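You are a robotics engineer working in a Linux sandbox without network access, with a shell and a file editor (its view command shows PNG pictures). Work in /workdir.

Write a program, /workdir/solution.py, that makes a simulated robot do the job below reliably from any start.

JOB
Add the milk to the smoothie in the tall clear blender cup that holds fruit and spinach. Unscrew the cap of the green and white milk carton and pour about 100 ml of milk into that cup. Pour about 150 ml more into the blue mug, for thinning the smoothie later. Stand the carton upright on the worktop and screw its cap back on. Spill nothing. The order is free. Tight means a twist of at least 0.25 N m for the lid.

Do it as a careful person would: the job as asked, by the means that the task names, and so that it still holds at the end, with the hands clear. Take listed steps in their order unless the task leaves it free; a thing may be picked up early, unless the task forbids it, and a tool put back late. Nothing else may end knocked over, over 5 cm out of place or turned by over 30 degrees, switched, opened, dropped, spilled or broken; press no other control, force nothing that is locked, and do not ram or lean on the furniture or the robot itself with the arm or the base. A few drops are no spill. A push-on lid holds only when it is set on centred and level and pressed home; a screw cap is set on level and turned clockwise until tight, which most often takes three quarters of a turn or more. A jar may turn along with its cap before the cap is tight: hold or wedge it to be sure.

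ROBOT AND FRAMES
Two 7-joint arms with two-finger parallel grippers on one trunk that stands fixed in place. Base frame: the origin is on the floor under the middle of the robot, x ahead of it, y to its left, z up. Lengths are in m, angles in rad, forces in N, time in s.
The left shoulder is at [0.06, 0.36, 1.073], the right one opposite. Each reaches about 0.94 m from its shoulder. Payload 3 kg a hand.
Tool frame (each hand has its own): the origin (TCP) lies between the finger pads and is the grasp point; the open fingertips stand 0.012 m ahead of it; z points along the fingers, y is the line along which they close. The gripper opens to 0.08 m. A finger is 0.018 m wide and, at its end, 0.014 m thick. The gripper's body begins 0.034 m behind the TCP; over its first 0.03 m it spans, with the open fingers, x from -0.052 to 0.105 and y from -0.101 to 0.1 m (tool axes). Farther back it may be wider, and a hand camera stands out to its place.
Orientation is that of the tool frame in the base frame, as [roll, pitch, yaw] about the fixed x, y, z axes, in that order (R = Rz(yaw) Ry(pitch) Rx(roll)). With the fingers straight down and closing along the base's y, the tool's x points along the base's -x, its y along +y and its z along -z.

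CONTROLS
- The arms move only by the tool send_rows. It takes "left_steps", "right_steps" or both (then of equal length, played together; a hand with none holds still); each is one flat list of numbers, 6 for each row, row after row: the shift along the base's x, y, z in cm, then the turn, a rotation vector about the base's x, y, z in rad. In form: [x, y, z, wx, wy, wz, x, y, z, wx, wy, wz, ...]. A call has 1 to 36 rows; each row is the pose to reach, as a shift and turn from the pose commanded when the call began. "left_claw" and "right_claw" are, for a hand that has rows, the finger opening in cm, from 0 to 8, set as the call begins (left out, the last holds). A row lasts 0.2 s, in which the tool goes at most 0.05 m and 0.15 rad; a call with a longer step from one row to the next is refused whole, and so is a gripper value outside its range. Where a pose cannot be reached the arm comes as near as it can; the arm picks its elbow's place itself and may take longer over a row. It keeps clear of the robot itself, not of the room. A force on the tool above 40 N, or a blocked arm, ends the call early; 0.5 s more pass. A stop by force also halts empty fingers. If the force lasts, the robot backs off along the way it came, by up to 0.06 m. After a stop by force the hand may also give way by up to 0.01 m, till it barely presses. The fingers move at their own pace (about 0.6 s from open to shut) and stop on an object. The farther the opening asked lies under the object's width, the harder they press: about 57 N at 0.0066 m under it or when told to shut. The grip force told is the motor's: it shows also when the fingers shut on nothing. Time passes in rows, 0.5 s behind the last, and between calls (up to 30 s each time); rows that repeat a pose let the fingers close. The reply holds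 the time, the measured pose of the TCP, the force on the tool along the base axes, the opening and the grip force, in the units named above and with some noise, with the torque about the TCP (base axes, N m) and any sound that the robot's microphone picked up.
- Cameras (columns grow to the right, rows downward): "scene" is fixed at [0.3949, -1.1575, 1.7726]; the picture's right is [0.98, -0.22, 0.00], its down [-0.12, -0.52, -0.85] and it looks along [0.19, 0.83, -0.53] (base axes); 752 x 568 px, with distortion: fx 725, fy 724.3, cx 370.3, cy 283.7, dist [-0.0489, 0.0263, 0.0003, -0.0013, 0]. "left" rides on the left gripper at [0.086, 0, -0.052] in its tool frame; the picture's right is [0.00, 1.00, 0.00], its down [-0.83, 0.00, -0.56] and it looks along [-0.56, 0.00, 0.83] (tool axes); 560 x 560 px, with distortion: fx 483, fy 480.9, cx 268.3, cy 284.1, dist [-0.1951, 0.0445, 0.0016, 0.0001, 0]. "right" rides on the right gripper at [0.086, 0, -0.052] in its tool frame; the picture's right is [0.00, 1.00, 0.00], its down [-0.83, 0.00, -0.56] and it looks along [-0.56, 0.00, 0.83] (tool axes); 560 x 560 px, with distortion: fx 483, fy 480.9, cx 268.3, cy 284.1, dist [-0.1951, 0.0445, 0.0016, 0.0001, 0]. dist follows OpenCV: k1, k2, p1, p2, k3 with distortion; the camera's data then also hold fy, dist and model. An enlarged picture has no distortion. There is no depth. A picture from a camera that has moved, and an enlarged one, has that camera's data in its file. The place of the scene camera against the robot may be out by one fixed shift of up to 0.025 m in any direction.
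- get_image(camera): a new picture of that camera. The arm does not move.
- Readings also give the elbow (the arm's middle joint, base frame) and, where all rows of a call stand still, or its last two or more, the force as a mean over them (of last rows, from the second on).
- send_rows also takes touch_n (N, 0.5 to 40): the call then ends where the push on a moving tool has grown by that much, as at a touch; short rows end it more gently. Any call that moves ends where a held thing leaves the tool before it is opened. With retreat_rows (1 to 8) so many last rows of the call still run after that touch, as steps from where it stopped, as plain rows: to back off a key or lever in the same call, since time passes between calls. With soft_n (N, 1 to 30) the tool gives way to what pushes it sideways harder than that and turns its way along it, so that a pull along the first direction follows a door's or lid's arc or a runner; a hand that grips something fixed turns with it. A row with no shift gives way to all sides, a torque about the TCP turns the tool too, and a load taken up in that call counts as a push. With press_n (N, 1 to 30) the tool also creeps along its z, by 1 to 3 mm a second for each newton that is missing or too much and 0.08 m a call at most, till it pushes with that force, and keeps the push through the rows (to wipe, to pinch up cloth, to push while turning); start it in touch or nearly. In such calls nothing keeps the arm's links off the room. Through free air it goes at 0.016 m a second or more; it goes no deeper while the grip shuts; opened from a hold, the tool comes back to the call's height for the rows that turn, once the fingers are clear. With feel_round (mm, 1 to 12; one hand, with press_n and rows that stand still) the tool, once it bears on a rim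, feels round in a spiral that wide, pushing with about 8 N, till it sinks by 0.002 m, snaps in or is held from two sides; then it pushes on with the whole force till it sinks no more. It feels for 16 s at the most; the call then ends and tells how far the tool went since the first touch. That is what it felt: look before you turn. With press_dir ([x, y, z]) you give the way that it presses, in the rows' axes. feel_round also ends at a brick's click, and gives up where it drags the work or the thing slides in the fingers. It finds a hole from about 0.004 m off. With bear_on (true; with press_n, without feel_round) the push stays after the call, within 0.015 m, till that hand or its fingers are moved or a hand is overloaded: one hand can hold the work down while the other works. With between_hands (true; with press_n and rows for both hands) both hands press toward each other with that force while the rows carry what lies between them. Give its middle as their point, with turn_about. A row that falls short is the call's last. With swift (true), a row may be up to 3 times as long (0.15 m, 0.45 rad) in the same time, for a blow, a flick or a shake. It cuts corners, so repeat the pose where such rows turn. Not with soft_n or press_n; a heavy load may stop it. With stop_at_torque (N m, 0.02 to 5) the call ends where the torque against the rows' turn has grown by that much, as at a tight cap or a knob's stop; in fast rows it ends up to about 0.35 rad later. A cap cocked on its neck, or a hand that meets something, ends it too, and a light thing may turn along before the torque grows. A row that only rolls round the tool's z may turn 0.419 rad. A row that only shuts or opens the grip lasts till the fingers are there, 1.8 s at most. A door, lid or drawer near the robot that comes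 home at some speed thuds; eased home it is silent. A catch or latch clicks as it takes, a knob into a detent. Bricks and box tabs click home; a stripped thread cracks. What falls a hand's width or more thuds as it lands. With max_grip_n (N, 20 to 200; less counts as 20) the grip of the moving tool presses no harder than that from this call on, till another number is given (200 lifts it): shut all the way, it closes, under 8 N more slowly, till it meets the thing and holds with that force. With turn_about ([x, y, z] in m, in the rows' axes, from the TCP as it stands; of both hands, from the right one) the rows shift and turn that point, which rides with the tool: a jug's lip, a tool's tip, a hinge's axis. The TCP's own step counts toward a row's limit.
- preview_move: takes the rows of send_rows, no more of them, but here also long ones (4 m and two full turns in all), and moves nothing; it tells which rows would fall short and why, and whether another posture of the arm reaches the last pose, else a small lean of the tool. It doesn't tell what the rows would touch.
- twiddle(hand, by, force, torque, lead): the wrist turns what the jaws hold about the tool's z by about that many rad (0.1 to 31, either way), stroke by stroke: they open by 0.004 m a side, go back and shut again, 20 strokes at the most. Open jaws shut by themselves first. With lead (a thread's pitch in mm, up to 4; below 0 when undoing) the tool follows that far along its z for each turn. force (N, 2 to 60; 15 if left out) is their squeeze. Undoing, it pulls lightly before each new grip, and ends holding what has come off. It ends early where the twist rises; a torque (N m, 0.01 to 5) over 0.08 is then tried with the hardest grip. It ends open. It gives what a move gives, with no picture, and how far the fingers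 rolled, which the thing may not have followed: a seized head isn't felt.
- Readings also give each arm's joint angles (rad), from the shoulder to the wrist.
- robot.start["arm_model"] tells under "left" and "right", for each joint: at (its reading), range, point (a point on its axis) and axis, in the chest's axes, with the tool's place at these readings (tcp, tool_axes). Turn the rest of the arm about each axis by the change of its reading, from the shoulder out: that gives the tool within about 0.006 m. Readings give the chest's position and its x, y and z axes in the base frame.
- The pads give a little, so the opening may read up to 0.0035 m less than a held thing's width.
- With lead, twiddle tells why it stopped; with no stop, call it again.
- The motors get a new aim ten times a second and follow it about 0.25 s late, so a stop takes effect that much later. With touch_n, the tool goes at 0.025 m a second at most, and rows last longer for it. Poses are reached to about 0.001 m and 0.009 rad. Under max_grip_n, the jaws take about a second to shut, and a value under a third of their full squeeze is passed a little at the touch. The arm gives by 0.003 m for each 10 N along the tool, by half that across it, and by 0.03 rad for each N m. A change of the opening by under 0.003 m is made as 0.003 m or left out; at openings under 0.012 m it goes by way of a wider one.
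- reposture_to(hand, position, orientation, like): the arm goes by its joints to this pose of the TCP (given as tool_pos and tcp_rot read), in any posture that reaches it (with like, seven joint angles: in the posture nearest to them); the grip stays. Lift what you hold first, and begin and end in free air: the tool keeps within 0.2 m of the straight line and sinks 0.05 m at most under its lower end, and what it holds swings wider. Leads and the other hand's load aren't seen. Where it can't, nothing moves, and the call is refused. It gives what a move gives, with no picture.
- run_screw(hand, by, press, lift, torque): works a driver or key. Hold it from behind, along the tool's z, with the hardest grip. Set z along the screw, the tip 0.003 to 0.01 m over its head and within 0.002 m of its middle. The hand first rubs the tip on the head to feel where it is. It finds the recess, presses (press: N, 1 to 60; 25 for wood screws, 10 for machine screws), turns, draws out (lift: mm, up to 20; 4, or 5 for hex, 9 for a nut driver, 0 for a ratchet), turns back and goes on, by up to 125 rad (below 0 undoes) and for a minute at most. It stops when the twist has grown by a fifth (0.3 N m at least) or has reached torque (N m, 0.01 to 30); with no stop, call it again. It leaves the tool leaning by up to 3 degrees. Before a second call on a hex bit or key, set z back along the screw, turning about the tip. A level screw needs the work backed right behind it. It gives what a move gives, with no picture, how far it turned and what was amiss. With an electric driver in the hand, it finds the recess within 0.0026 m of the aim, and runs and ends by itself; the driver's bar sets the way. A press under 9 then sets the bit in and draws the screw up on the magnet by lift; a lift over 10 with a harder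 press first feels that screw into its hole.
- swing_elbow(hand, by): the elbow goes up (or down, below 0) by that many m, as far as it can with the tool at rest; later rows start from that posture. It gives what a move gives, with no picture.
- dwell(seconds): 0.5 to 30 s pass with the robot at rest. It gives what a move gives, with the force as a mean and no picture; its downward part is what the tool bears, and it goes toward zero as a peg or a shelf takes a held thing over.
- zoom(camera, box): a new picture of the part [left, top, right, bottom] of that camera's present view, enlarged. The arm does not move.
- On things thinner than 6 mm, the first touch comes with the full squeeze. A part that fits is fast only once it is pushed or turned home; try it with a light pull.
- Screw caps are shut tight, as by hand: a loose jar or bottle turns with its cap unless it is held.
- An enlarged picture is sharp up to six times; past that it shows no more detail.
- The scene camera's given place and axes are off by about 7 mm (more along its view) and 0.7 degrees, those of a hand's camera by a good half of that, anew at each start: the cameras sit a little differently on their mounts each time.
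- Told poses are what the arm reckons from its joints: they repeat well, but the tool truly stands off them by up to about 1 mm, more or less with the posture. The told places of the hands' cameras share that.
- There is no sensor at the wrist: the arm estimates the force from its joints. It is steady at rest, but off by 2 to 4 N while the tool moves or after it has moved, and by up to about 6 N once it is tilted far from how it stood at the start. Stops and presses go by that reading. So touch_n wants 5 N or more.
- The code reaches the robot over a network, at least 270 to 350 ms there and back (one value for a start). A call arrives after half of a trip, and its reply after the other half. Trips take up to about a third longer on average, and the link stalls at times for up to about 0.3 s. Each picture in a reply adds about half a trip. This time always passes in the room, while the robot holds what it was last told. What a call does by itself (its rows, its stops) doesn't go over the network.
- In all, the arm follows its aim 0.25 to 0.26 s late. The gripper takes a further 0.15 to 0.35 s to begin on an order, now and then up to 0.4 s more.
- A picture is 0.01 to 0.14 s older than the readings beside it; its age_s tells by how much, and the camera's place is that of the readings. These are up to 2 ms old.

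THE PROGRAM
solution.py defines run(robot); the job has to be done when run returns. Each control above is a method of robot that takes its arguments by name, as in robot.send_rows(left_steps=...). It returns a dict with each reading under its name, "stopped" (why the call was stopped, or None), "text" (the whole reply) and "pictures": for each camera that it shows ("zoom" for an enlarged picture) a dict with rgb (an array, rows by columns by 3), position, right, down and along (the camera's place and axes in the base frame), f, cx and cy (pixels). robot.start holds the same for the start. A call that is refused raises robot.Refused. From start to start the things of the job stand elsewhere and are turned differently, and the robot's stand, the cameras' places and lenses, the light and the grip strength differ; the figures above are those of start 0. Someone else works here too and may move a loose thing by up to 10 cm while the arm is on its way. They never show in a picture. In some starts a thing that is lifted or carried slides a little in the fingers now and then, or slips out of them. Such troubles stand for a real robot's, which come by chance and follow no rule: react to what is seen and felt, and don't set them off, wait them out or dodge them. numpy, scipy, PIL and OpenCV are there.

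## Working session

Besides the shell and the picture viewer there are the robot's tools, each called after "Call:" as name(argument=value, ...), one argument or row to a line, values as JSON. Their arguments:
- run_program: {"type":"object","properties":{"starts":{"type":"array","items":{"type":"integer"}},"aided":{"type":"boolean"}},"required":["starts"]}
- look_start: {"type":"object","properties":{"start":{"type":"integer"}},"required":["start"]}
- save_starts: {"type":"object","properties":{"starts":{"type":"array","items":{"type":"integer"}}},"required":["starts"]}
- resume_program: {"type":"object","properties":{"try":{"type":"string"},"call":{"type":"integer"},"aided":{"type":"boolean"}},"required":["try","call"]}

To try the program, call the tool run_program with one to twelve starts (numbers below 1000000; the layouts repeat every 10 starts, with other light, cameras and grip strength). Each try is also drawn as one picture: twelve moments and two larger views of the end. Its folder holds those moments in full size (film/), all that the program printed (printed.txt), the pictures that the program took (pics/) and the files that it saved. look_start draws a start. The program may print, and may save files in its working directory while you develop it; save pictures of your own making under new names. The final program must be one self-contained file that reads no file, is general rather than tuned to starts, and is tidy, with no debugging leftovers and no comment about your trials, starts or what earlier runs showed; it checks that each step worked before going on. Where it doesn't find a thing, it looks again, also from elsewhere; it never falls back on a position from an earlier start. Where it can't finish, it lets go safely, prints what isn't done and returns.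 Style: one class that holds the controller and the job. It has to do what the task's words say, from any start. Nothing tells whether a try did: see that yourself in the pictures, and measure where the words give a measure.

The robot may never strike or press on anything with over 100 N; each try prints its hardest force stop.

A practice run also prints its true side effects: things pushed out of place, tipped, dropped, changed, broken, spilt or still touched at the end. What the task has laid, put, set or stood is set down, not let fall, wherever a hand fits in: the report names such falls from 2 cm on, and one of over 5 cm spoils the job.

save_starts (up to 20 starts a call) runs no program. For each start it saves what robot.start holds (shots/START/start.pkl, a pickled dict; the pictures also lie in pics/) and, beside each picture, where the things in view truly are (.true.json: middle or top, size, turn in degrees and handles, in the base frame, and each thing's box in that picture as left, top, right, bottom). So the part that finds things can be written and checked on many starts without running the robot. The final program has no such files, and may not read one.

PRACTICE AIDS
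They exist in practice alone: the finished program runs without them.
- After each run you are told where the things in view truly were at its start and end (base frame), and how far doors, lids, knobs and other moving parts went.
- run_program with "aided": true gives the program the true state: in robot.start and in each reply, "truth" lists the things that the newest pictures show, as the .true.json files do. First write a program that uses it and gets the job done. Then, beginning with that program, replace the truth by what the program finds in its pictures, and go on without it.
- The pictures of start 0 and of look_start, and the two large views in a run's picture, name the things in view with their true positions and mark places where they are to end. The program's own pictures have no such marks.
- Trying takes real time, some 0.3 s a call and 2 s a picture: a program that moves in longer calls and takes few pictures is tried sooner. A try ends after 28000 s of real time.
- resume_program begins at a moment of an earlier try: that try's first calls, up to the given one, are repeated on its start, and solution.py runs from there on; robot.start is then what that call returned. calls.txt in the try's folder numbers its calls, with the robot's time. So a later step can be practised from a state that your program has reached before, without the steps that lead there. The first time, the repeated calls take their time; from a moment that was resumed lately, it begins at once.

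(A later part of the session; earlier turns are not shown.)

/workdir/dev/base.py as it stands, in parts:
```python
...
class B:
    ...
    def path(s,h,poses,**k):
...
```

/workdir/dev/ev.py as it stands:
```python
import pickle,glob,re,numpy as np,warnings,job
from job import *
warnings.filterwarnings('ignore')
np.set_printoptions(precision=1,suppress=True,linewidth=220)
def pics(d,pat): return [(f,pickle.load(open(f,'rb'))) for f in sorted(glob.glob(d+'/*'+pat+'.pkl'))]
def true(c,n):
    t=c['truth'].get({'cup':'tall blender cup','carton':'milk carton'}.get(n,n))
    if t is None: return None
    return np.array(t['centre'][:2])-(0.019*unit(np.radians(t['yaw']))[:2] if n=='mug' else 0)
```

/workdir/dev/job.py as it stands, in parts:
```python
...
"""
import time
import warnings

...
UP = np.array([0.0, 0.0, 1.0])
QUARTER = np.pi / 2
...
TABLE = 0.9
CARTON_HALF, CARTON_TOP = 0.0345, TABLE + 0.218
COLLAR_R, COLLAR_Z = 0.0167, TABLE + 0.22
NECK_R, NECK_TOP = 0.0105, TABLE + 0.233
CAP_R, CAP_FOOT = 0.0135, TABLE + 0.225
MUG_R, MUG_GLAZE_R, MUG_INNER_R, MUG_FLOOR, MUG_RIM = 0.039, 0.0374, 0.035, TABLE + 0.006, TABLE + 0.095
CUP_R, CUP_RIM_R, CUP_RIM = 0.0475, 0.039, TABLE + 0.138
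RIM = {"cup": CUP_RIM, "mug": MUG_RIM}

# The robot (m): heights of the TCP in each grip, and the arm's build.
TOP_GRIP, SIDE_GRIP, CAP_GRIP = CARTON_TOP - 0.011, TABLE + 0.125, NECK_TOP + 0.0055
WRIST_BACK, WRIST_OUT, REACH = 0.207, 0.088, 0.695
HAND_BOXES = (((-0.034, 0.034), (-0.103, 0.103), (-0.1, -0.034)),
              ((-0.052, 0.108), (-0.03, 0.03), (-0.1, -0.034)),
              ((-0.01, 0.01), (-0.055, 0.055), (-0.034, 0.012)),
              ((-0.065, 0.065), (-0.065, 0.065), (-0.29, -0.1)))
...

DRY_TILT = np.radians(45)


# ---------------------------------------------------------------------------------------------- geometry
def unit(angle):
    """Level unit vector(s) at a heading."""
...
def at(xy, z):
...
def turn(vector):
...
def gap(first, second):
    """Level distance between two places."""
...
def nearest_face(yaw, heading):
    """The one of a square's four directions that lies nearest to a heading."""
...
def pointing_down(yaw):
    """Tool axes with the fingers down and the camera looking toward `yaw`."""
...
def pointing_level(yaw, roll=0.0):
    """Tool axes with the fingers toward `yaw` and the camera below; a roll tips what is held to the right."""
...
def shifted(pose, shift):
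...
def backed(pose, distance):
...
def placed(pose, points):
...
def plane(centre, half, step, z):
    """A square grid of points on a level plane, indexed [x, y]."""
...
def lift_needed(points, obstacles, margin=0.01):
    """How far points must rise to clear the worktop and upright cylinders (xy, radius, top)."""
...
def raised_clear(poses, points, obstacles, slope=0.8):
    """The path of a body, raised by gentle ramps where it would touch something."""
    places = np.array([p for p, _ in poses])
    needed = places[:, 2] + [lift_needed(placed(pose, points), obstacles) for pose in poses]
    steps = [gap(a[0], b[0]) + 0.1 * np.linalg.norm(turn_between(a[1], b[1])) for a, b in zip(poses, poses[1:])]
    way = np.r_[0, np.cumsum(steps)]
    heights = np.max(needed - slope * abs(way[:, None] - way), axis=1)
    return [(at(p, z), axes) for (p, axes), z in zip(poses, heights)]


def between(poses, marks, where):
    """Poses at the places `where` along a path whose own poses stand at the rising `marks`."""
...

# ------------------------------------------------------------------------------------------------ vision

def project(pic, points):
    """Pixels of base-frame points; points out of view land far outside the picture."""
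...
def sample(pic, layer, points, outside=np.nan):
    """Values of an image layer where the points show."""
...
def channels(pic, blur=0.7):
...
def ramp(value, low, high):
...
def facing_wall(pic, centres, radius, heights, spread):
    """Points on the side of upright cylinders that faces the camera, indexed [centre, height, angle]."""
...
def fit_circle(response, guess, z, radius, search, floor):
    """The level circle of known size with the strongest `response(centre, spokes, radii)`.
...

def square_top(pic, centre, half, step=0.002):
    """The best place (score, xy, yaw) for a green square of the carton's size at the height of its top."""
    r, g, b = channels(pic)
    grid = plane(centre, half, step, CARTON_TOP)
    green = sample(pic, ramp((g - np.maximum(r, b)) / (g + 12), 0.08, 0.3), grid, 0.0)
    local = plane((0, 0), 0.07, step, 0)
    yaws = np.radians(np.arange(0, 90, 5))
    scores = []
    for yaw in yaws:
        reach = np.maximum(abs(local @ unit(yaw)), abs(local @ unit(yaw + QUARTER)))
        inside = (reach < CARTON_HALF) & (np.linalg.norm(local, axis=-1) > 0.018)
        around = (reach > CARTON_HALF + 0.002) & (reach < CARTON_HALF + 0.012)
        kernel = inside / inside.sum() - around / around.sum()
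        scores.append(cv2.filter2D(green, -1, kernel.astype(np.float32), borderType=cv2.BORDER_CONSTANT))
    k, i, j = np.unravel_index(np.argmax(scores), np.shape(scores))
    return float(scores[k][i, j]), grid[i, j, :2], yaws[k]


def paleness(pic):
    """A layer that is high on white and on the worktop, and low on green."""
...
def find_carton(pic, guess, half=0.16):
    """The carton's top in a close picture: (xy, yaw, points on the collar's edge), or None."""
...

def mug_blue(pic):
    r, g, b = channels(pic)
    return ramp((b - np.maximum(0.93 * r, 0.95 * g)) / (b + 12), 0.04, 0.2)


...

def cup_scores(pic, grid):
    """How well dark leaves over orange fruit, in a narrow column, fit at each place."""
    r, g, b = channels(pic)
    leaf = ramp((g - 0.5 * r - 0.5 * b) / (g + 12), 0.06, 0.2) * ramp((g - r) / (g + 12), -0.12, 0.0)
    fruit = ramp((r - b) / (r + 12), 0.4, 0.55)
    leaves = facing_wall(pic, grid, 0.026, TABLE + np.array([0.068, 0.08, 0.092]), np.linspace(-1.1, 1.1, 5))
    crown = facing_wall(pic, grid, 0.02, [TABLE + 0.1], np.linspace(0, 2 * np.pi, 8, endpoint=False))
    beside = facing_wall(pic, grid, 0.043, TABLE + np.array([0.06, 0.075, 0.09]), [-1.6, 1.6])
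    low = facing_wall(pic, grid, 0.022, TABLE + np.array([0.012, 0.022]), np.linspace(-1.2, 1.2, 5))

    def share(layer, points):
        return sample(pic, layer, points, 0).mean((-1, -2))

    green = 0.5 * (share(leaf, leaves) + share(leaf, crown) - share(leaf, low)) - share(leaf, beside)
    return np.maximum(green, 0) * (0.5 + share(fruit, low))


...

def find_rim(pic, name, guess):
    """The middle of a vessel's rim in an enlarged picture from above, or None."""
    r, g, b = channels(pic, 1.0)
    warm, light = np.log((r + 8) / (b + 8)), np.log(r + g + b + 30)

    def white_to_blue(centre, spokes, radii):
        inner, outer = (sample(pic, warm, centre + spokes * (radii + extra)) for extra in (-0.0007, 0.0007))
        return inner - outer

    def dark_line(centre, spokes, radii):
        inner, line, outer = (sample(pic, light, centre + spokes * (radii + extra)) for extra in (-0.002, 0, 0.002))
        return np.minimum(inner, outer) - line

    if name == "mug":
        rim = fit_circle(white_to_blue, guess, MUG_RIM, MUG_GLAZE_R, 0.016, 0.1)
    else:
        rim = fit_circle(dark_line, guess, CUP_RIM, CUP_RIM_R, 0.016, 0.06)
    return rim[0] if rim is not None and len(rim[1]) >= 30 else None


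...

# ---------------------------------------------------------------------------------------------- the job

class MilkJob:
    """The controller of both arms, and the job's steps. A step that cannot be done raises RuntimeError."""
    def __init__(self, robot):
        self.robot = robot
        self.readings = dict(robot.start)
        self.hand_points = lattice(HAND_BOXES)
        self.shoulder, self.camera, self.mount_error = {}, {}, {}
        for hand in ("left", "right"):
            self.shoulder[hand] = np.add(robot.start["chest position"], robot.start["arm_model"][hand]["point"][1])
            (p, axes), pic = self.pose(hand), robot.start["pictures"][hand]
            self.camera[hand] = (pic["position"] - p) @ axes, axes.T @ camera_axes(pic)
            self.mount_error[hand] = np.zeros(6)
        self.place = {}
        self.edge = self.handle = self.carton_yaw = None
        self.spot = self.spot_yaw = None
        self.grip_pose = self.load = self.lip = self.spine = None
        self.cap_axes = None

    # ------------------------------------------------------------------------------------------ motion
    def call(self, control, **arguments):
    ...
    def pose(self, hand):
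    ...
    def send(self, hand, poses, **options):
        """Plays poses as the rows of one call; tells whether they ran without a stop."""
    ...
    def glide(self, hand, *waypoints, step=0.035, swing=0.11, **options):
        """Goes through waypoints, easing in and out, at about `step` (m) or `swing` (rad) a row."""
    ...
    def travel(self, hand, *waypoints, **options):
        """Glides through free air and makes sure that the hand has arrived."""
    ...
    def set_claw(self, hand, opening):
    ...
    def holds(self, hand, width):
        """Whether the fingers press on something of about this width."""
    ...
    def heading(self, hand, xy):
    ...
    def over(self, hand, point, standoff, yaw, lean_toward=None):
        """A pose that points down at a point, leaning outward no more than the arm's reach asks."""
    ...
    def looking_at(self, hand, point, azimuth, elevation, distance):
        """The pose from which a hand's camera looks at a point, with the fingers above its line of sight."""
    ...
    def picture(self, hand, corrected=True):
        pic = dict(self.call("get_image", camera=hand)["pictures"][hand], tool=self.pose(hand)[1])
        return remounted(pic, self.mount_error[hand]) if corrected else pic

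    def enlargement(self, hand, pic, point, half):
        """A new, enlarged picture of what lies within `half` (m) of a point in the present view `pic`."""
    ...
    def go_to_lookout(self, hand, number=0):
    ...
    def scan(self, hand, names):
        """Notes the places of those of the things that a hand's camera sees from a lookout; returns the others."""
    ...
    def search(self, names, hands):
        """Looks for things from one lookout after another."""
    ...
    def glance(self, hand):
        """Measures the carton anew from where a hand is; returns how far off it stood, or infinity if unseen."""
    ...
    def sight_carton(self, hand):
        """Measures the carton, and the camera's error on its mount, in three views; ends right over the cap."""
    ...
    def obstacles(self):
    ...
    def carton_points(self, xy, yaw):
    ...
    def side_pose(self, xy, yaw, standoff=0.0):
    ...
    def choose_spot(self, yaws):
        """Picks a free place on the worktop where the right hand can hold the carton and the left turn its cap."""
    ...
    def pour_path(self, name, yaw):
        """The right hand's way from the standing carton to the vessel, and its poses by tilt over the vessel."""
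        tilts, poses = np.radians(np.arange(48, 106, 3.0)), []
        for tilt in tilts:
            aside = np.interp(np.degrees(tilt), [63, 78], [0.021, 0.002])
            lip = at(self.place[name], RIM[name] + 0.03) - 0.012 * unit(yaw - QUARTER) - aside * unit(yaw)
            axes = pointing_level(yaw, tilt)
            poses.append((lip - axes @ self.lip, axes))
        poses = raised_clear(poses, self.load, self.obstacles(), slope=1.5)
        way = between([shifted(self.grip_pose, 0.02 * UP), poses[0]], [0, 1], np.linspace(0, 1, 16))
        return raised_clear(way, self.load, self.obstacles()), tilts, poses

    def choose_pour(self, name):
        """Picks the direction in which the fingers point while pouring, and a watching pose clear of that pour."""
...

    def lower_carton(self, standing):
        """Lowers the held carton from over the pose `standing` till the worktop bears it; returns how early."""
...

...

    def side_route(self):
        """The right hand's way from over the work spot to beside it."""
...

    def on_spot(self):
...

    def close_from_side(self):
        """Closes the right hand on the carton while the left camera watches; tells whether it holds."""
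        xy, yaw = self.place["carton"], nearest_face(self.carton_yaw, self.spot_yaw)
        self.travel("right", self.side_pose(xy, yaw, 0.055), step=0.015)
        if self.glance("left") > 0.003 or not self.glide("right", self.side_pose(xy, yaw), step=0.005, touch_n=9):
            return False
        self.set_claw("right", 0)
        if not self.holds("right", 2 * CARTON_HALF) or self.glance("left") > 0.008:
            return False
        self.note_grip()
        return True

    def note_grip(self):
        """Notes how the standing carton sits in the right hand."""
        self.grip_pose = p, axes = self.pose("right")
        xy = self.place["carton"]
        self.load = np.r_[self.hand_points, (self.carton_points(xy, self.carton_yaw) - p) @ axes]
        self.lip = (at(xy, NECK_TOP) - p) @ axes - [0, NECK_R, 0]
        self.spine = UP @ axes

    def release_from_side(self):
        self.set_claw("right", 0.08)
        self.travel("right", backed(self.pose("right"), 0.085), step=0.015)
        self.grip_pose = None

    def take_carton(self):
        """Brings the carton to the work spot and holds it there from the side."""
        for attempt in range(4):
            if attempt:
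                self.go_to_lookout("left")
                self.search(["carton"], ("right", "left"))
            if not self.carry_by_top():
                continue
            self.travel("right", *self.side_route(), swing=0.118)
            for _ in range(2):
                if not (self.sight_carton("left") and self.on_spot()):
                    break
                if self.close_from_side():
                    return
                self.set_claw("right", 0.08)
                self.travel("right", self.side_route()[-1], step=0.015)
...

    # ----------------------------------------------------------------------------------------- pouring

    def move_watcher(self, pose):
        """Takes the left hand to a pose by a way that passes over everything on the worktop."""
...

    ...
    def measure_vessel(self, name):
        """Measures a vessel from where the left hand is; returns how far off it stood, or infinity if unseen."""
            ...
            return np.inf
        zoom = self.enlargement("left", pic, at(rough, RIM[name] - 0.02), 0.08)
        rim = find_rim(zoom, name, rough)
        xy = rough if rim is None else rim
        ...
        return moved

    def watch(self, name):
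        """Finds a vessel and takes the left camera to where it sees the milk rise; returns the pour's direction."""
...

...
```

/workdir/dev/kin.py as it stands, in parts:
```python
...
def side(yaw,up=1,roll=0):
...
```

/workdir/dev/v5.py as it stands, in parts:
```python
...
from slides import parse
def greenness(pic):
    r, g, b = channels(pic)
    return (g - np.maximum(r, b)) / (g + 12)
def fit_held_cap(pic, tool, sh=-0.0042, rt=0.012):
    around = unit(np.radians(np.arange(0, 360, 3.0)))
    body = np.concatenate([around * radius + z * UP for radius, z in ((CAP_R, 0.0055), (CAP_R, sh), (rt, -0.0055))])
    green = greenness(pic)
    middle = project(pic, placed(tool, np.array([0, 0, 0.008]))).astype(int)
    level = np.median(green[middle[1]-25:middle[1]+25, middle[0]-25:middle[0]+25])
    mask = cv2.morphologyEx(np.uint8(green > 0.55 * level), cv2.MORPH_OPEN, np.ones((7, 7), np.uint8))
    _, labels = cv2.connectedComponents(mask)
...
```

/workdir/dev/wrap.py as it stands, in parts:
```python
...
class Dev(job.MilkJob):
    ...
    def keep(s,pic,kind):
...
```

View /tmp/a.png

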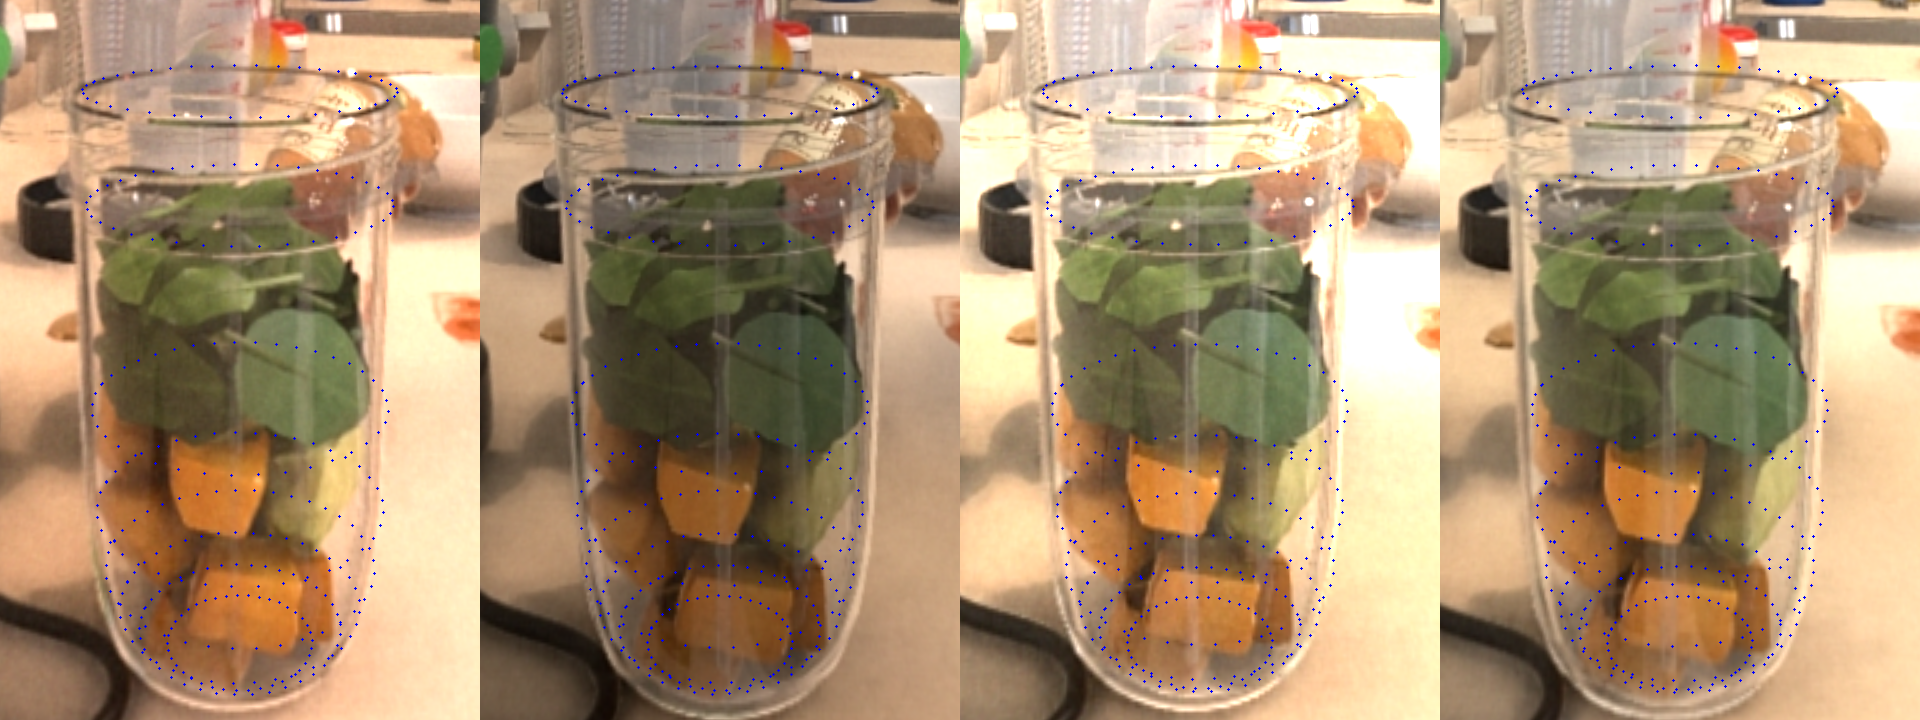

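```bash
cd /workdir/dev; cp job.py job_v1.py; python3 - <<'E'
s=open('job.py').read()
def rep(a,b,cnt=1):
    global s
    assert s.count(a)>=1,a
    s=s.replace(a,b,cnt)
def cut(a,b,new):
    global s
    i=s.index(a); j=s.index(b,i) if b else len(s); s=s[:i]+new+s[j:]
rep('import time\n','')
rep('''CAP_R, CAP_FOOT = 0.0135, TABLE + 0.225
''','''CAP_R, CAP_HALF, CAP_FOOT = 0.0135, 0.0055, TABLE + 0.2255
''')
rep('''RIM = {"cup": CUP_RIM, "mug": MUG_RIM}
''','''RIM = {"cup": CUP_RIM, "mug": MUG_RIM}
CUP_WALL = (0.003, 0.006, 0.012, 0.022, 0.04, 0.11), (0.024, 0.028, 0.0315, 0.034, 0.036, 0.038)  # heights, radii

# The milk (ml).
AMOUNTS = {"cup": 100, "mug": 150}
CUP_SCALE = (0.003, 0.012, 0.02, 0.04, 0.06, 0.08, 0.1), (0, 11, 25, 68, 114, 165, 220)  # levels, milk among the fruit
POUR_RATE = 13  # a second
''')
rep('''
DRY_TILT = np.radians(45)
''','''ROW_TIME, ARM_LAG, TICK = 0.2, 0.25, 0.05  # s
''')
# ---- milk model
rep('''# ------------------------------------------------------------------------------------------------ vision
''','''# -------------------------------------------------------------------------------------------------- milk

def kept_volume(tilt):
    """The most milk (ml) that stays under the lip of the carton at a tilt."""
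    width, height = 2 * CARTON_HALF - 0.001, CARTON_TOP - TABLE - 0.002
    below_lip = NECK_TOP - TABLE - (np.arange(40) + 0.5) / 40 * height
    depths = width / 2 - 0.009 + below_lip / np.tan(np.asarray(tilt))[..., None]
    return 1e6 * width * height * np.clip(depths, 0, width).mean(-1)


def outflow(excess):
    """The usual flow (ml/s) over the lip when the carton holds so much more than it can keep."""
    return 16 * (np.maximum(excess, 0) / 84) ** 1.7


def drained(milk, gains, tilts):
    """What is left of the milk after a course of tilts, one for each TICK; `gains` scale the usual flow."""
    for kept in kept_volume(tilts):
        milk = milk - TICK * gains * outflow(milk - kept)
    return milk


def tilt_course(start, pause, rows):
    """The tilt at each TICK of a call: it rests for `pause` (s), follows the rows, and rests till the reply."""
    times = pause + ROW_TIME * np.arange(len(rows) + 1)
    return np.interp(np.arange(TICK / 2, times[-1] + 0.5 - ARM_LAG, TICK), times, np.r_[start, rows])


# ------------------------------------------------------------------------------------------------ vision
''')
cut('def square_top(pic','    local = plane((0, 0), 0.07','''def greenness(pic):
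    r, g, b = channels(pic)
    return (g - np.maximum(r, b)) / (g + 12)


def square_top(pic, centre, half, step=0.002):
    """The best place (score, xy, yaw) for a green square of the carton's size at the height of its top."""
    grid = plane(centre, half, step, CARTON_TOP)
    green = sample(pic, ramp(greenness(pic), 0.08, 0.3), grid, 0.0)
''')
rep('''def mug_blue(pic):''','''def cap_misfit(pic, xy):
    """How far the cap's lower edge shows from where it is on a closed carton; infinity if it is not found."""
    pale = paleness(pic)

    def green_to_white(centre, spokes, radii):
        within, without = (sample(pic, pale, centre + spokes * (radii + extra)) for extra in (-0.0007, 0.0007))
        return without - within

    foot = fit_circle(green_to_white, xy, CAP_FOOT, CAP_R, 0.009, 0.1)
    return np.inf if foot is None else gap(foot[0], xy)


def fit_held_cap(pic, tool):
    """The middle of the held cap and its turn about the closing line (tool axes), from its outline; or None."""
    around = unit(np.radians(np.arange(0, 360, 3.0)))
    rings = (CAP_R, CAP_HALF), (CAP_R, 0.0013 - CAP_HALF), (CAP_R - 0.0015, -CAP_HALF)
    body = np.concatenate([around * radius + z * UP for radius, z in rings])
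    green, guess = greenness(pic), np.array([0, 0, 0.008, 0])
    u, v = project(pic, placed(tool, guess[:3])).astype(int)
    level = np.percentile(green[v - 40:v + 40, u - 40:u + 40], 60)
    mask = cv2.morphologyEx(np.uint8(green > max(0.5 * level, 0.08)), cv2.MORPH_OPEN, np.ones((15, 15), np.uint8))
    _, labels, stats, _ = cv2.connectedComponentsWithStats(mask)
    if len(stats) < 2:
        return None
    normals = around[::3, :2].T
    pixels = cv2.convexHull(cv2.findNonZero(np.uint8(labels == 1 + np.argmax(stats[1:, cv2.CC_STAT_AREA]))))
    extent = (pixels[:, 0] @ normals).max(0)

    def misfits(pose):
        points = placed(tool, placed((pose[:3], turn([0, pose[3], 0])), body))
        return ((project(pic, points) @ normals).max(0) - extent) / pic["f"]

    fit = least_squares(misfits, guess, loss="soft_l1", f_scale=0.002, x_scale=[0.001] * 3 + [0.05], gtol=1e-14)
    return fit.x if np.median(abs(fit.fun)) < 0.003 else None


def mug_blue(pic):''')
cut('def cup_scores(pic','def find_rim(','''def share(pic, layer, grid, radius, heights, spread):
    """The mean of a layer over the facing side of an upright cylinder at each place."""
    return sample(pic, layer, facing_wall(pic, grid, radius, np.add(TABLE, heights), spread), 0).mean((-1, -2))


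def cup_scores(pic, grid):
    """How well dark leaves over orange fruit, in a narrow column seen from above, fit at each place."""
    r, g, b = channels(pic)
    leaf = ramp((g - 0.5 * r - 0.5 * b) / (g + 12), 0.06, 0.2) * ramp((g - r) / (g + 12), -0.12, 0.0)
    fruit = ramp((r - b) / (r + 12), 0.4, 0.55)
    low = grid, 0.022, [0.012, 0.022], np.linspace(-1.2, 1.2, 5)
    leaves = share(pic, leaf, grid, 0.026, [0.068, 0.08, 0.092], np.linspace(-1.1, 1.1, 5))
    crown = share(pic, leaf, grid, 0.02, [0.1], np.linspace(0, 2 * np.pi, 8, endpoint=False))
    beside = share(pic, leaf, grid, 0.043, [0.06, 0.075, 0.09], [-1.6, 1.6])
    return np.maximum(0.5 * (leaves + crown - share(pic, leaf, *low)) - beside, 0) * (0.5 + share(pic, fruit, *low))


def cup_side_scores(pic, grid):
    """How well a column of leaves over fruit that ends at the cup's floor, seen from the side, fits at each place."""
    r, g, b = channels(pic)
    leaf = ramp((g - r) / (g + 12), -0.14, -0.02) * ramp((g - b) / (g + 12), 0.05, 0.15)
    fruit = ramp((r - b) / (r + 12), 0.4, 0.55)
    return 0.5 * (share(pic, leaf, grid, 0.033, [0.068, 0.078, 0.088], np.linspace(-1.4, 1.4, 9))
                  - share(pic, leaf, grid, 0.042, [0.06, 0.075, 0.09], [-1.6, 1.6])
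                  + share(pic, fruit, grid, 0.022, [0.011, 0.015, 0.019], np.linspace(-1.2, 1.2, 9))
                  - share(pic, fruit, grid, 0.03, [0.001, 0.005, 0.008], np.linspace(-0.8, 0.8, 9)))


def spot_vessel(pic, name, centre, half, step):
    """The rough place of the "cup" or the "mug" in a picture, or None."""
    grid = plane(centre, half, step, TABLE).reshape(-1, 3)
    from_side = pic["along"][2] > -0.5
    scores = (mug_scores if name == "mug" else cup_side_scores if from_side else cup_scores)(pic, grid)
    return grid[np.argmax(scores), :2] if scores.max() > 0.42 else None


''')
rep('''# ---------------------------------------------------------------------------------------------- the job
''','''def cup_milk(pic, empty, xy):
    """The milk (ml) in the cup, from the height up to which its wall is whiter than in the picture `empty`."""
    heights = np.arange(0.004, 0.1, 0.0005)
    wall = facing_wall(pic, at(xy, 0), np.interp(heights, *CUP_WALL), TABLE + heights, np.linspace(-0.8, 0.8, 61))
    now, before = (np.log(sample(p, channels(p)[2], wall, 0) + 10) for p in (pic, empty))
    rough = heights[np.argmax(np.cumsum(np.mean(now - before, axis=1) - 0.25))]
    steps = np.pad(np.clip(now[:-4] - now[4:], -0.1, 0.5).mean(1), 2)
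    return np.interp(heights[np.argmax(steps * (abs(heights - rough) < 0.006))], *CUP_SCALE)


# ---------------------------------------------------------------------------------------------- the job
''')
rep('''        self.grip_pose = self.load = self.lip = self.spine = None
        self.cap_axes = None
''','''        self.grip_pose = self.load = self.lip = None
        self.cap_rest = None
        self.closed = True

        # Guesses of the milk in the carton and of how readily it flows, and the weight that each guess has.
        self.milk, self.gains = (grid.ravel() for grid in np.meshgrid(np.arange(520, 1001, 4.0), np.geomspace(0.5, 2, 9)))
        self.weights = np.exp(-0.5 * (np.log(self.gains) / 0.35) ** 2)
        self.weights /= self.weights.sum()
        self.poured = {name: np.zeros_like(self.milk) for name in AMOUNTS}
''')
rep('''        pic = dict(self.call("get_image", camera=hand)["pictures"][hand], tool=self.pose(hand)[1])
''','''        pic = dict(self.call("get_image", camera=hand)["pictures"][hand], tool=self.pose(hand)[1])
''')
rep('''        way = between([shifted(self.grip_pose, 0.02 * UP), poses[0]], [0, 1], np.linspace(0, 1, 16))
        return raised_clear(way, self.load, self.obstacles()), tilts, poses
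''','''        way = between([shifted(self.grip_pose, CARRY_HEIGHT * UP), poses[0]], [0, 1], np.linspace(0, 1, 16))
        return raised_clear(way, self.load, self.obstacles()), tilts, poses
''')
rep('''WRIST_BACK, WRIST_OUT''','''CARRY_HEIGHT = 0.022
WRIST_BACK, WRIST_OUT''')
rep('''    needed = places[:, 2] + [lift_needed(placed(pose, points), obstacles) for pose in poses]''','''    needed = places[:, 2] + [lift_needed(placed(pose, points), obstacles, 0.014) for pose in poses]''')
cut('    def lower_carton(self','    def side_route(self)','''    def holds_carton(self):
        return self.holds("right", 2 * CARTON_HALF)

    def carry(self, *waypoints, **options):
        """Glides with the carton; tells whether it arrived and is still held."""
        return self.glide("right", *waypoints, **options) and self.holds_carton()

    def lower_carton(self, height):
        """Lowers the upright carton till the worktop bears it; returns by how much the TCP stays above `height`."""
        p, axes = self.pose("right")
        self.glide("right", (at(p, height - 0.003), axes), step=0.0025, touch_n=9)
        return self.pose("right")[0][2] - height

    def carry_by_top(self):
        """Takes the carton by its top and stands it on the work spot; tells whether it arrived."""
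        if not self.sight_carton("right"):
            return False
        xy, looking = self.place["carton"], self.pose("right")[1][:, 1]
        yaw = nearest_face(self.carton_yaw, np.arctan2(looking[1], looking[0]) - QUARTER)
        grasp = self.over("right", at(xy, TOP_GRIP), 0, yaw, lean_toward=yaw)
        self.travel("right", backed(grasp, 0.055))
        arrived = self.glance("right") < 0.004 and self.glide("right", grasp, step=0.005, touch_n=9)
        if arrived:
            self.set_claw("right", 0)
            arrived = self.holds_carton()
        if arrived:
            self.scan("left", ["mug", "cup"])
            self.choose_spot(np.radians([90, 70, 50]))
            grasp = self.pose("right")
            swing = turn(UP * (nearest_face(self.spot_yaw, self.heading("right", self.spot)) - yaw))
            goal = at(self.spot, 0) + swing @ (grasp[0] - at(xy, 0)), swing @ grasp[1]
            ends = [shifted(pose, CARRY_HEIGHT * UP) for pose in (grasp, goal)]
            load = (self.carton_points(xy, yaw) - grasp[0]) @ grasp[1]
            way = raised_clear(between(ends, [0, 1], np.linspace(0, 1, 20)), load, self.obstacles())
            arrived = self.carry(way[0], step=0.008) and self.carry(*way, ends[1], step=0.025, swing=0.09)
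            if self.holds_carton():
                self.lower_carton(grasp[0][2])
        if arrived:
            self.place["carton"], self.carton_yaw = self.spot, self.spot_yaw
        self.set_claw("right", 0.08)
        self.travel("right", backed(self.pose("right"), 0.07))
        return arrived

''')
cut('    def close_from_side(self)','    # ----------------------------------------------------------------------------------------- pouring','''    def close_from_side(self):
        """Closes the right hand on the carton while the left camera watches; tells whether it holds."""
        xy, yaw = self.place["carton"], nearest_face(self.carton_yaw, self.spot_yaw)
        self.travel("right", self.side_pose(xy, yaw, 0.055), step=0.015)
        if self.glance("left") > 0.003 or not self.glide("right", self.side_pose(xy, yaw), step=0.005, touch_n=9):
            return False
        self.set_claw("right", 0)
        if not self.holds_carton() or self.glance("left") > 0.008:
            return False
        self.note_grip()
        return True

    def note_grip(self):
        """Notes how the standing carton sits in the right hand."""
        self.grip_pose = p, axes = self.pose("right")
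        xy = self.place["carton"]
        self.load = np.r_[self.hand_points, (self.carton_points(xy, self.carton_yaw) - p) @ axes]
        self.lip = (at(xy, NECK_TOP) - p) @ axes - [0, NECK_R, 0]

    def release_from_side(self):
        self.grip_pose = None
        self.set_claw("right", 0.08)
        p, axes = backed(self.pose("right"), 0.085)
        self.travel("right", (p, axes), step=0.015)

    def hold_from_side(self):
        """Takes the carton from the side where it stands, if that is the work spot; tells whether it holds."""
        for _ in range(2):
            if not (self.sight_carton("left") and self.on_spot()):
                break
            if self.close_from_side():
                return True
            self.set_claw("right", 0.08)
            self.travel("right", self.side_route()[-1], step=0.015)
        self.withdraw()
        return False

    def withdraw(self):
        """Takes the open right hand from beside the carton up into free air, and the left to its lookout."""
        self.go_to_lookout("left")
        p, axes = self.pose("right")
        self.travel("right", (p + 0.04 * UP - 0.05 * axes[:, 2], axes), self.side_route()[0], swing=0.118)

    def take_carton(self):
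        """Brings the carton to the work spot and holds it there from the side."""
        for _ in range(4):
            self.go_to_lookout("left")
            self.search(["carton"], ("right", "left"))
            if self.carry_by_top():
                self.travel("right", *self.side_route(), swing=0.118)
                if self.hold_from_side():
                    return
        raise RuntimeError("the carton could not be taken")

    def stand_carton(self, way):
        """Brings the carton back along the way of a pour and stands it; takes it afresh if it slid or slipped."""
        p = self.pose("right")[0]
        reached = np.argmin([np.linalg.norm(p - pose[0]) for pose in way])
        over_spot = shifted(self.grip_pose, CARRY_HEIGHT * UP)
        if self.holds_carton():
            self.carry(*way[reached::-1], over_spot, step=0.02, swing=0.06)
        if self.holds_carton():
            early = self.lower_carton(self.grip_pose[0][2])
            self.hover()
            if early < 0.002 and self.glance("left") < 0.003:
                return
            self.release_from_side()
            if self.hold_from_side():
                return
        else:
            self.release_from_side()
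            self.withdraw()
        self.take_carton()

    # ----------------------------------------------------------------------------------------- the cap

    def holds_cap(self):
        return self.holds("left", 2 * CAP_R)

    def cap_pose(self, rise=0.0):
        """The pose in which the left hand grips the closed cap, or a pose right above it."""
        return at(self.place["carton"], CAP_GRIP + rise), pointing_down(self.spot_yaw - QUARTER)

    def hover(self):
        """Takes the left hand to where it sees the neck, and what it holds, from above."""
        yaw = self.spot_yaw - QUARTER
        self.move_watcher(self.over("left", at(self.place["carton"], COLLAR_Z) + 0.004 * unit(yaw), 0.075, yaw))
        if abs(self.readings["left_joint angles"][2]) > 0.6:
            self.call("swing_elbow", hand="left", by=0.1)

    def held_cap(self):
        """How the cap sits in the hovering hand: its middle and its turn (tool axes), or None if that is unclear."""
        pic, tool = self.picture("left"), self.pose("left")
        return fit_held_cap(self.enlargement("left", pic, placed(tool, 0.008 * UP), 0.026), tool)

    def unscrew(self):
        self.travel("left", self.cap_pose(0.022), left_claw=4.5)
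        if not self.glide("left", self.cap_pose(), step=0.005, touch_n=9):
            raise RuntimeError("the fingers do not get round the cap")
        self.closed = False
        for _ in range(3):
            self.call("twiddle", hand="left", by=-9, force=40, torque=1.5, lead=-3)
            if self.holds_cap():
                self.travel("left", backed(self.pose("left"), 0.03), step=0.008)
                self.hover()
                return
        raise RuntimeError("the cap does not come off")

    def set_cap_on(self):
        """Sets the held cap level on the neck, allowing for how it has slid in the fingers, and grips it centred."""
        seen = self.held_cap()
        slid = np.zeros(4) if seen is None or self.cap_rest is None else (seen - self.cap_rest) * [1, 0, 1, 1]
        astray = np.linalg.norm(slid[:3]) > 0.002 or abs(slid[3]) > 0.08
        p, axes = self.cap_pose(0.013)
        if astray:
            middle = p + axes @ (0.008 * UP)
            axes = axes @ turn([0, -slid[3], 0])
            p = middle - axes @ (0.008 * UP + slid[:3])
        self.travel("left", (p + 0.015 * UP, axes), (p, axes), step=0.008)
        self.send("left", [self.pose("left")] * 6, press_n=6)
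        if astray:
            self.set_claw("left", 0.045)
            self.travel("left", self.cap_pose(0.005), step=0.004)
            self.set_claw("left", 0)
            self.send("left", [self.pose("left")] * 6, press_n=6)

    def screw_on(self):
        for _ in range(3):
            if not self.holds_cap():
                raise RuntimeError("the cap has slipped out of the fingers")
            self.set_cap_on()
            stop = self.call("twiddle", hand="left", by=12, force=40, torque=0.45, lead=3)["stopped"]
            self.travel("left", backed(self.pose("left"), 0.03), step=0.01)
            self.travel("left", self.cap_pose(0.03), swing=0.118)
            self.closed = "twist" in str(stop) and cap_misfit(self.picture("left"), self.place["carton"]) < 0.002
            if self.closed:
                return
            self.unscrew()
        raise RuntimeError("the cap does not go on tight")

''')
rep('''        zoom = self.enlargement("left", pic, at(rough, RIM[name] - 0.02), 0.08)
''','''        zoom = self.enlargement("left", pic, at(rough, RIM[name] - 0.02), 0.08)
''')
cut('    def watch(self, name)',None,'''    def drift(self, name):
        """How far a vessel now stands from its noted place, as the watching camera sees it."""
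        if name == "mug":
            return self.measure_vessel("mug")
        rough = spot_vessel(self.picture("left"), "cup", self.place["cup"], 0.1, 0.003)
        return np.inf if rough is None else gap(rough, self.place["cup"])

    def watch(self, name):
        """Finds a vessel and takes the left camera to where it sees the milk rise; returns the pour's direction."""
        for _ in range(4):
            moved = 0.0
            if name == "cup":
                xy = self.place["cup"]
                self.move_watcher(self.looking_at("left", at(xy, CUP_RIM - 0.02), self.heading("left", xy) + np.pi, 0.72, 0.35))
                moved = self.measure_vessel("cup")
            if moved < np.inf:
                yaw, view = self.choose_pour(name)
                self.move_watcher(view)
                moved = self.drift(name)
            if moved < 0.015:
                return yaw
            if moved == np.inf:
                self.search([name], ("left",))
        raise RuntimeError(f"the {name} does not stay in view")

    def roll(self):
        """The right hand's roll about its fingers, from the pose in which it holds a thing upright."""
        axes = self.pose("right")[1]
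        return float(np.arctan2(-axes[2, 1], -axes[2, 0]))

    def tilted(self, rolls):
        """The carton's tilt at these rolls of the hand."""
        return np.asarray(rolls) - np.arctan2(-self.grip_pose[1][2, 1], -self.grip_pose[1][2, 0])

    def served(self, name):
        return float(self.weights @ self.poured[name])

    def tip(self, name, path, rolls):
        """Rolls the carton over a vessel, and books what flows out; returns the pause before the rows began."""
        start, then = self.roll(), self.readings["t"]
        ran = self.send("right", between(path[1], path[0], rolls))
        pause = max(0.0, self.readings["t"] - then - 0.5 + ARM_LAG - ROW_TIME * len(rolls))
        rolls = rolls + (self.roll() - rolls[-1]) * np.arange(1, len(rolls) + 1) / len(rolls)
        left = drained(self.milk, self.gains, self.tilted(tilt_course(start, pause, rolls)))
        self.poured[name] += self.milk - left
        self.milk = left
        return pause if ran and self.holds_carton() else None

    def weigh_guesses(self, name, seen):
        """Favours the guesses that agree with the milk seen in a vessel; a first few ml do not show."""
        misses = (np.maximum(self.poured[name], 15) - max(seen, 15)) / (4 + 0.04 * seen)
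        self.weights = self.weights * (1 + misses ** 2 / 6) ** -3.5
        self.weights /= self.weights.sum()

    def next_rolls(self, name, path, pause):
        """Plans the next call of a pour: its rolls, and whether it ends by tipping back with the amount reached."""
        roll, likely = self.roll(), self.weights > 1e-3 * self.weights.max()
        milk, gains, weights = self.milk[likely], self.gains[likely], self.weights[likely] / self.weights[likely].sum()

        def outcome(*calls):
            starts = [roll] + [rolls[-1] for rolls in calls]
            course = np.concatenate([tilt_course(start, pause, rolls) for start, rolls in zip(starts, calls)])
            return self.served(name) + weights @ (milk - drained(milk, gains, self.tilted(course)))

        def too_fast(goal):
            return weights @ (gains * outflow(milk - kept_volume(self.tilted(goal))) > POUR_RATE) > 0.15

        goal = roll
        while goal < path[0][-1] and not too_fast(goal + 0.002):
            goal += 0.002
        onward = np.linspace(roll, goal, 2 + int((goal - roll) / 0.02))[1:]
        back = -np.radians([3, 7, 11])
        if outcome(onward, goal + back) < AMOUNTS[name]:
            return onward, False
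        stays = np.r_[roll, onward, np.full(10, goal)]
        endings = [np.r_[stays[1:n + 1], stays[n] + back] for n in range(len(stays))]
        return min(endings, key=lambda rolls: abs(outcome(rolls) - AMOUNTS[name])), True

    def meter(self, name, path):
        """Pours into a vessel till it holds its amount, by a model of the flow that each picture corrects."""
        view, xy = self.picture("left"), self.place[name]
        window = (at(xy, TABLE + 0.05), 0.062) if name == "cup" else (at(xy, TABLE + 0.07), 0.052)
        empty, pause = self.enlargement("left", view, *window), 1.2
        for _ in range(60):
            rolls, ending = self.next_rolls(name, path, min(pause, 1.6))
            pause = self.tip(name, path, rolls)
            if pause is None:
                return
            pic = self.enlargement("left", view, *window)
            if name == "cup":
                self.weigh_guesses(name, cup_milk(pic, empty, xy))
            if ending and self.served(name) > AMOUNTS[name] - 8:
                return

    def serve(self, name):
        for _ in range(3):
            way, *path = self.pour_path(name, self.watch(name))
            if (self.carry(way[0], step=0.008) and self.carry(*way, path[1][0], step=0.02, swing=0.06)
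                    and self.drift(name) < 0.015):
                self.meter(name, path)
                if self.holds_carton():
                    self.carry(*between(path[1], path[0], np.linspace(self.roll(), path[0][0], 8)), swing=0.09)
            self.stand_carton(way)
            if self.served(name) > AMOUNTS[name] - 12:
                return
        raise RuntimeError(f"the pour into the {name} could not be finished")

    # ----------------------------------------------------------------------------------- the whole job

    def run(self):
        self.search(["mug", "cup"], ("left", "right"))
        self.take_carton()
        self.unscrew()
        self.cap_rest = self.held_cap()
        self.serve("cup")
        self.serve("mug")
        self.screw_on()
        self.release_from_side()
        self.withdraw()


def run(robot):
    warnings.filterwarnings("ignore", message="Gimbal lock")
    MilkJob(robot).run()
''')
open('job.py','w').write(s)
E
python3 -c "
import job,numpy as np
print(job.kept_volume(np.radians([60,65,70,75,80,85,90,95,100])).round())
print(job.pointing_level(1.0,0.5)[2])
"; python3 fake.py; cat > v8.py <<'E'
from v1 import *
for s in range(30,40):
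    f,p=pics('../runs/007_start%d'%s,'f_glance_left')[-1]
    c=find_carton(p,p['place']['carton']); f2,p2=pics('../runs/007_start%d'%s,'f_glance_left')[1]
    e=[1e3*(spot_vessel(q,'cup',q['place']['cup'],0.1,0.003)-q['place']['cup']) for _,q in pics('../runs/007_start%d'%s,'meter_left')[:1]+pics('../runs/007_start%d'%s,'drift_left')]
    print(s,'%.1f %.1f'%(1e3*cap_misfit(p,p['place']['carton']),1e3*cap_misfit(p,c[0]) if c else -1),'initial %.1f'%(1e3*cap_misfit(p2,find_carton(p2,p2['place']['carton'])[0])),*e)
E
python3 v8.py
```

```text
[934. 909. 872. 811. 691. 528. 367. 207.  93.]
[-0.87758256  0.47942554  0.        ]
0 spot [0.57 0.  ] 90 | cup yaw 82 az 104 sR 0.599 sL 0.656 room 0.091 ymax 0.41 lip [132.  65.  54.  45.  38.] lift 0.022 | mug yaw 82 az 84 sR 0.528 sL 0.603 room 0.122 ymax 0.46 lip [118.  95.  79.  45.  38.] lift 0.022 0.5s
1 spot [0.57 0.  ] 90 | cup yaw 82 az 104 sR 0.614 sL 0.654 room 0.091 ymax 0.46 lip [132.  65.  54.  45.  38.] lift 0.022 | mug yaw 82 az 84 sR 0.564 sL 0.636 room 0.139 ymax 0.48 lip [93. 66. 51. 45. 38.] lift 0.022 0.4s
2 spot [0.57 0.  ] 90 | cup yaw 82 az 104 sR 0.587 sL 0.607 room 0.091 ymax 0.51 lip [132.  65.  54.  45.  38.] lift 0.022 | mug yaw 82 az 24 sR 0.657 sL 0.634 room 0.169 ymax 0.58 lip [93. 66. 51. 45. 38.] lift 0.022 0.4s
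3 spot [ 0.54 -0.08] 90 | cup yaw 82 az 104 sR 0.551 sL 0.608 room 0.091 ymax 0.41 lip [132.  98.  66.  45.  38.] lift 0.022 | mug yaw 82 az 84 sR 0.398 sL 0.599 room 0.139 ymax 0.29 lip [93. 66. 51. 45. 38.] lift 0.022 0.4s
4 spot [ 0.6 -0.1] 90 | cup yaw 91 az 114 sR 0.686 sL 0.654 room 0.088 ymax 0.45 lip [137.  98.  66.  48.  55.] lift 0.093 | mug yaw 82 az 94 sR 0.455 sL 0.671 room 0.125 ymax 0.21 lip [93. 66. 51. 45. 38.] lift 0.022 0.4s
5 spot [0.57 0.  ] 90 | cup yaw 82 az 104 sR 0.614 sL 0.654 room 0.091 ymax 0.46 lip [132.  65.  54.  45.  38.] lift 0.022 | mug yaw 82 az 84 sR 0.582 sL 0.578 room 0.122 ymax 0.56 lip [118.  70.  55.  45.  38.] lift 0.022 0.4s
6 spot [0.567 0.   ] 90 | cup yaw 82 az 104 sR 0.632 sL 0.655 room 0.091 ymax 0.51 lip [132.  65.  54.  45.  38.] lift 0.022 | mug yaw 82 az 84 sR 0.544 sL 0.582 room 0.139 ymax 0.50 lip [93. 66. 51. 45. 38.] lift 0.022 0.4s
7 spot [0.62 0.  ] 90 | cup yaw 82 az 114 sR 0.647 sL 0.658 room 0.060 ymax 0.40 lip [132.  65.  54.  45.  38.] lift 0.022 | mug yaw 82 az 84 sR 0.570 sL 0.603 room 0.139 ymax 0.52 lip [93. 66. 51. 45. 38.] lift 0.022 0.4s
8 spot [0.574 0.   ] 90 | cup yaw 82 az 104 sR 0.614 sL 0.654 room 0.091 ymax 0.46 lip [132.  65.  54.  45.  38.] lift 0.022 | mug yaw 82 az 84 sR 0.555 sL 0.536 room 0.139 ymax 0.55 lip [93. 66. 51. 45. 38.] lift 0.022 0.4s
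9 spot [0.57 0.  ] 90 | cup yaw 82 az 104 sR 0.614 sL 0.654 room 0.091 ymax 0.46 lip [132.  65.  54.  45.  38.] lift 0.022 | mug yaw 82 az 84 sR 0.571 sL 0.602 room 0.139 ymax 0.52 lip [93. 66. 51. 45. 38.] lift 0.022 0.4s
30 7.7 11.9 initial 1.9 [ 6. -3.] [ 0. -3.]
31 0.7 1.7 initial 2.1 [ 0. -3.] [ 0. -3.] [ 0. -3.] [ 0. -3.]
32 1.7 1.8 initial 1.9 [ 0. -3.] [ 0. -3.]
33 1.5 1.7 initial 2.0 [-3. -6.] [ 0. -3.]
34 2.0 1.4 initial 2.2 [ 0. -6.] [ 0. -3.]
35 1.6 2.0 initial 2.0 [ 0. -3.] [ 0. -3.]
36 1.9 1.8 initial 1.9 [0. 0.] [0. 0.]
37 1.4 2.2 initial 1.9 [ 6. -3.] [ 6. -3.]
38 1.9 2.2 initial 2.0 [ 0. -6.] [ 0. -6.]
39 0.8 1.8 initial 2.0 [ 0. -3.] [0. 0.]
```

```bash
cd /workdir/dev; python3 - <<'E'
s=open('job.py').read()
def rep(a,b):
    global s
    assert s.count(a)==1,a
    s=s.replace(a,b)
rep('np.arctan2(-axes[2, 1], -axes[2, 0])','np.arctan2(axes[2, 1], -axes[2, 0])')
rep('np.arctan2(-self.grip_pose[1][2, 1],','np.arctan2(self.grip_pose[1][2, 1],')
rep('''    needed = places[:, 2] + [lift_needed(placed(pose, points), obstacles, 0.014) for pose in poses]''','''    bodies = [placed(pose, points) for pose in poses]
    needed = places[:, 2] + [max(lift_needed(body, obstacles), TABLE + 0.016 - body[:, 2].min()) for body in bodies]''')
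open('job.py','w').write(s)
E
cat > v8.py <<'E'
from v1 import *
for s in range(30,40):
    f,p=pics('../runs/007_start%d'%s,'f_glance_left')[-1]
    c=find_carton(p,p['place']['carton']); f2,p2=pics('../runs/007_start%d'%s,'f_glance_left')[1]; o=''
    for z in (0.223,0.224,0.2255,0.227,0.228):
        job.CAP_FOOT=TABLE+z
        o+=' | %.1f %.1f'%(1e3*cap_misfit(p,c[0]),1e3*cap_misfit(p2,find_carton(p2,p2['place']['carton'])[0]))
    print(s,o)
E
python3 v8.py
```

```text
30  | 8.6 0.3 | 7.5 0.6 | 11.9 1.9 | 11.1 3.3 | 12.0 4.2
31  | 0.5 0.2 | 0.4 0.8 | 1.7 2.1 | 3.0 3.5 | 3.8 4.4
32  | 0.4 0.3 | 0.5 0.6 | 1.8 1.9 | 3.2 3.2 | 4.1 4.1
33  | 0.6 0.2 | 0.5 0.7 | 1.7 2.0 | 3.1 3.4 | 3.9 4.3
34  | 0.7 0.1 | 0.2 0.9 | 1.4 2.2 | 2.7 3.4 | 3.5 4.3
35  | 0.3 0.2 | 0.7 0.7 | 2.0 2.0 | 3.4 3.3 | 4.3 4.1
36  | 0.5 0.4 | 0.6 0.6 | 1.8 1.9 | 3.1 3.3 | 4.0 4.2
37  | 0.2 0.3 | 0.9 0.6 | 2.2 1.9 | 3.5 3.3 | 4.3 4.2
38  | 0.2 0.2 | 1.0 0.7 | 2.2 2.0 | 3.5 3.4 | 4.4 4.3
39  | 0.3 0.3 | 0.6 0.6 | 1.8 2.0 | 3.0 3.3 | 3.8 4.2
```

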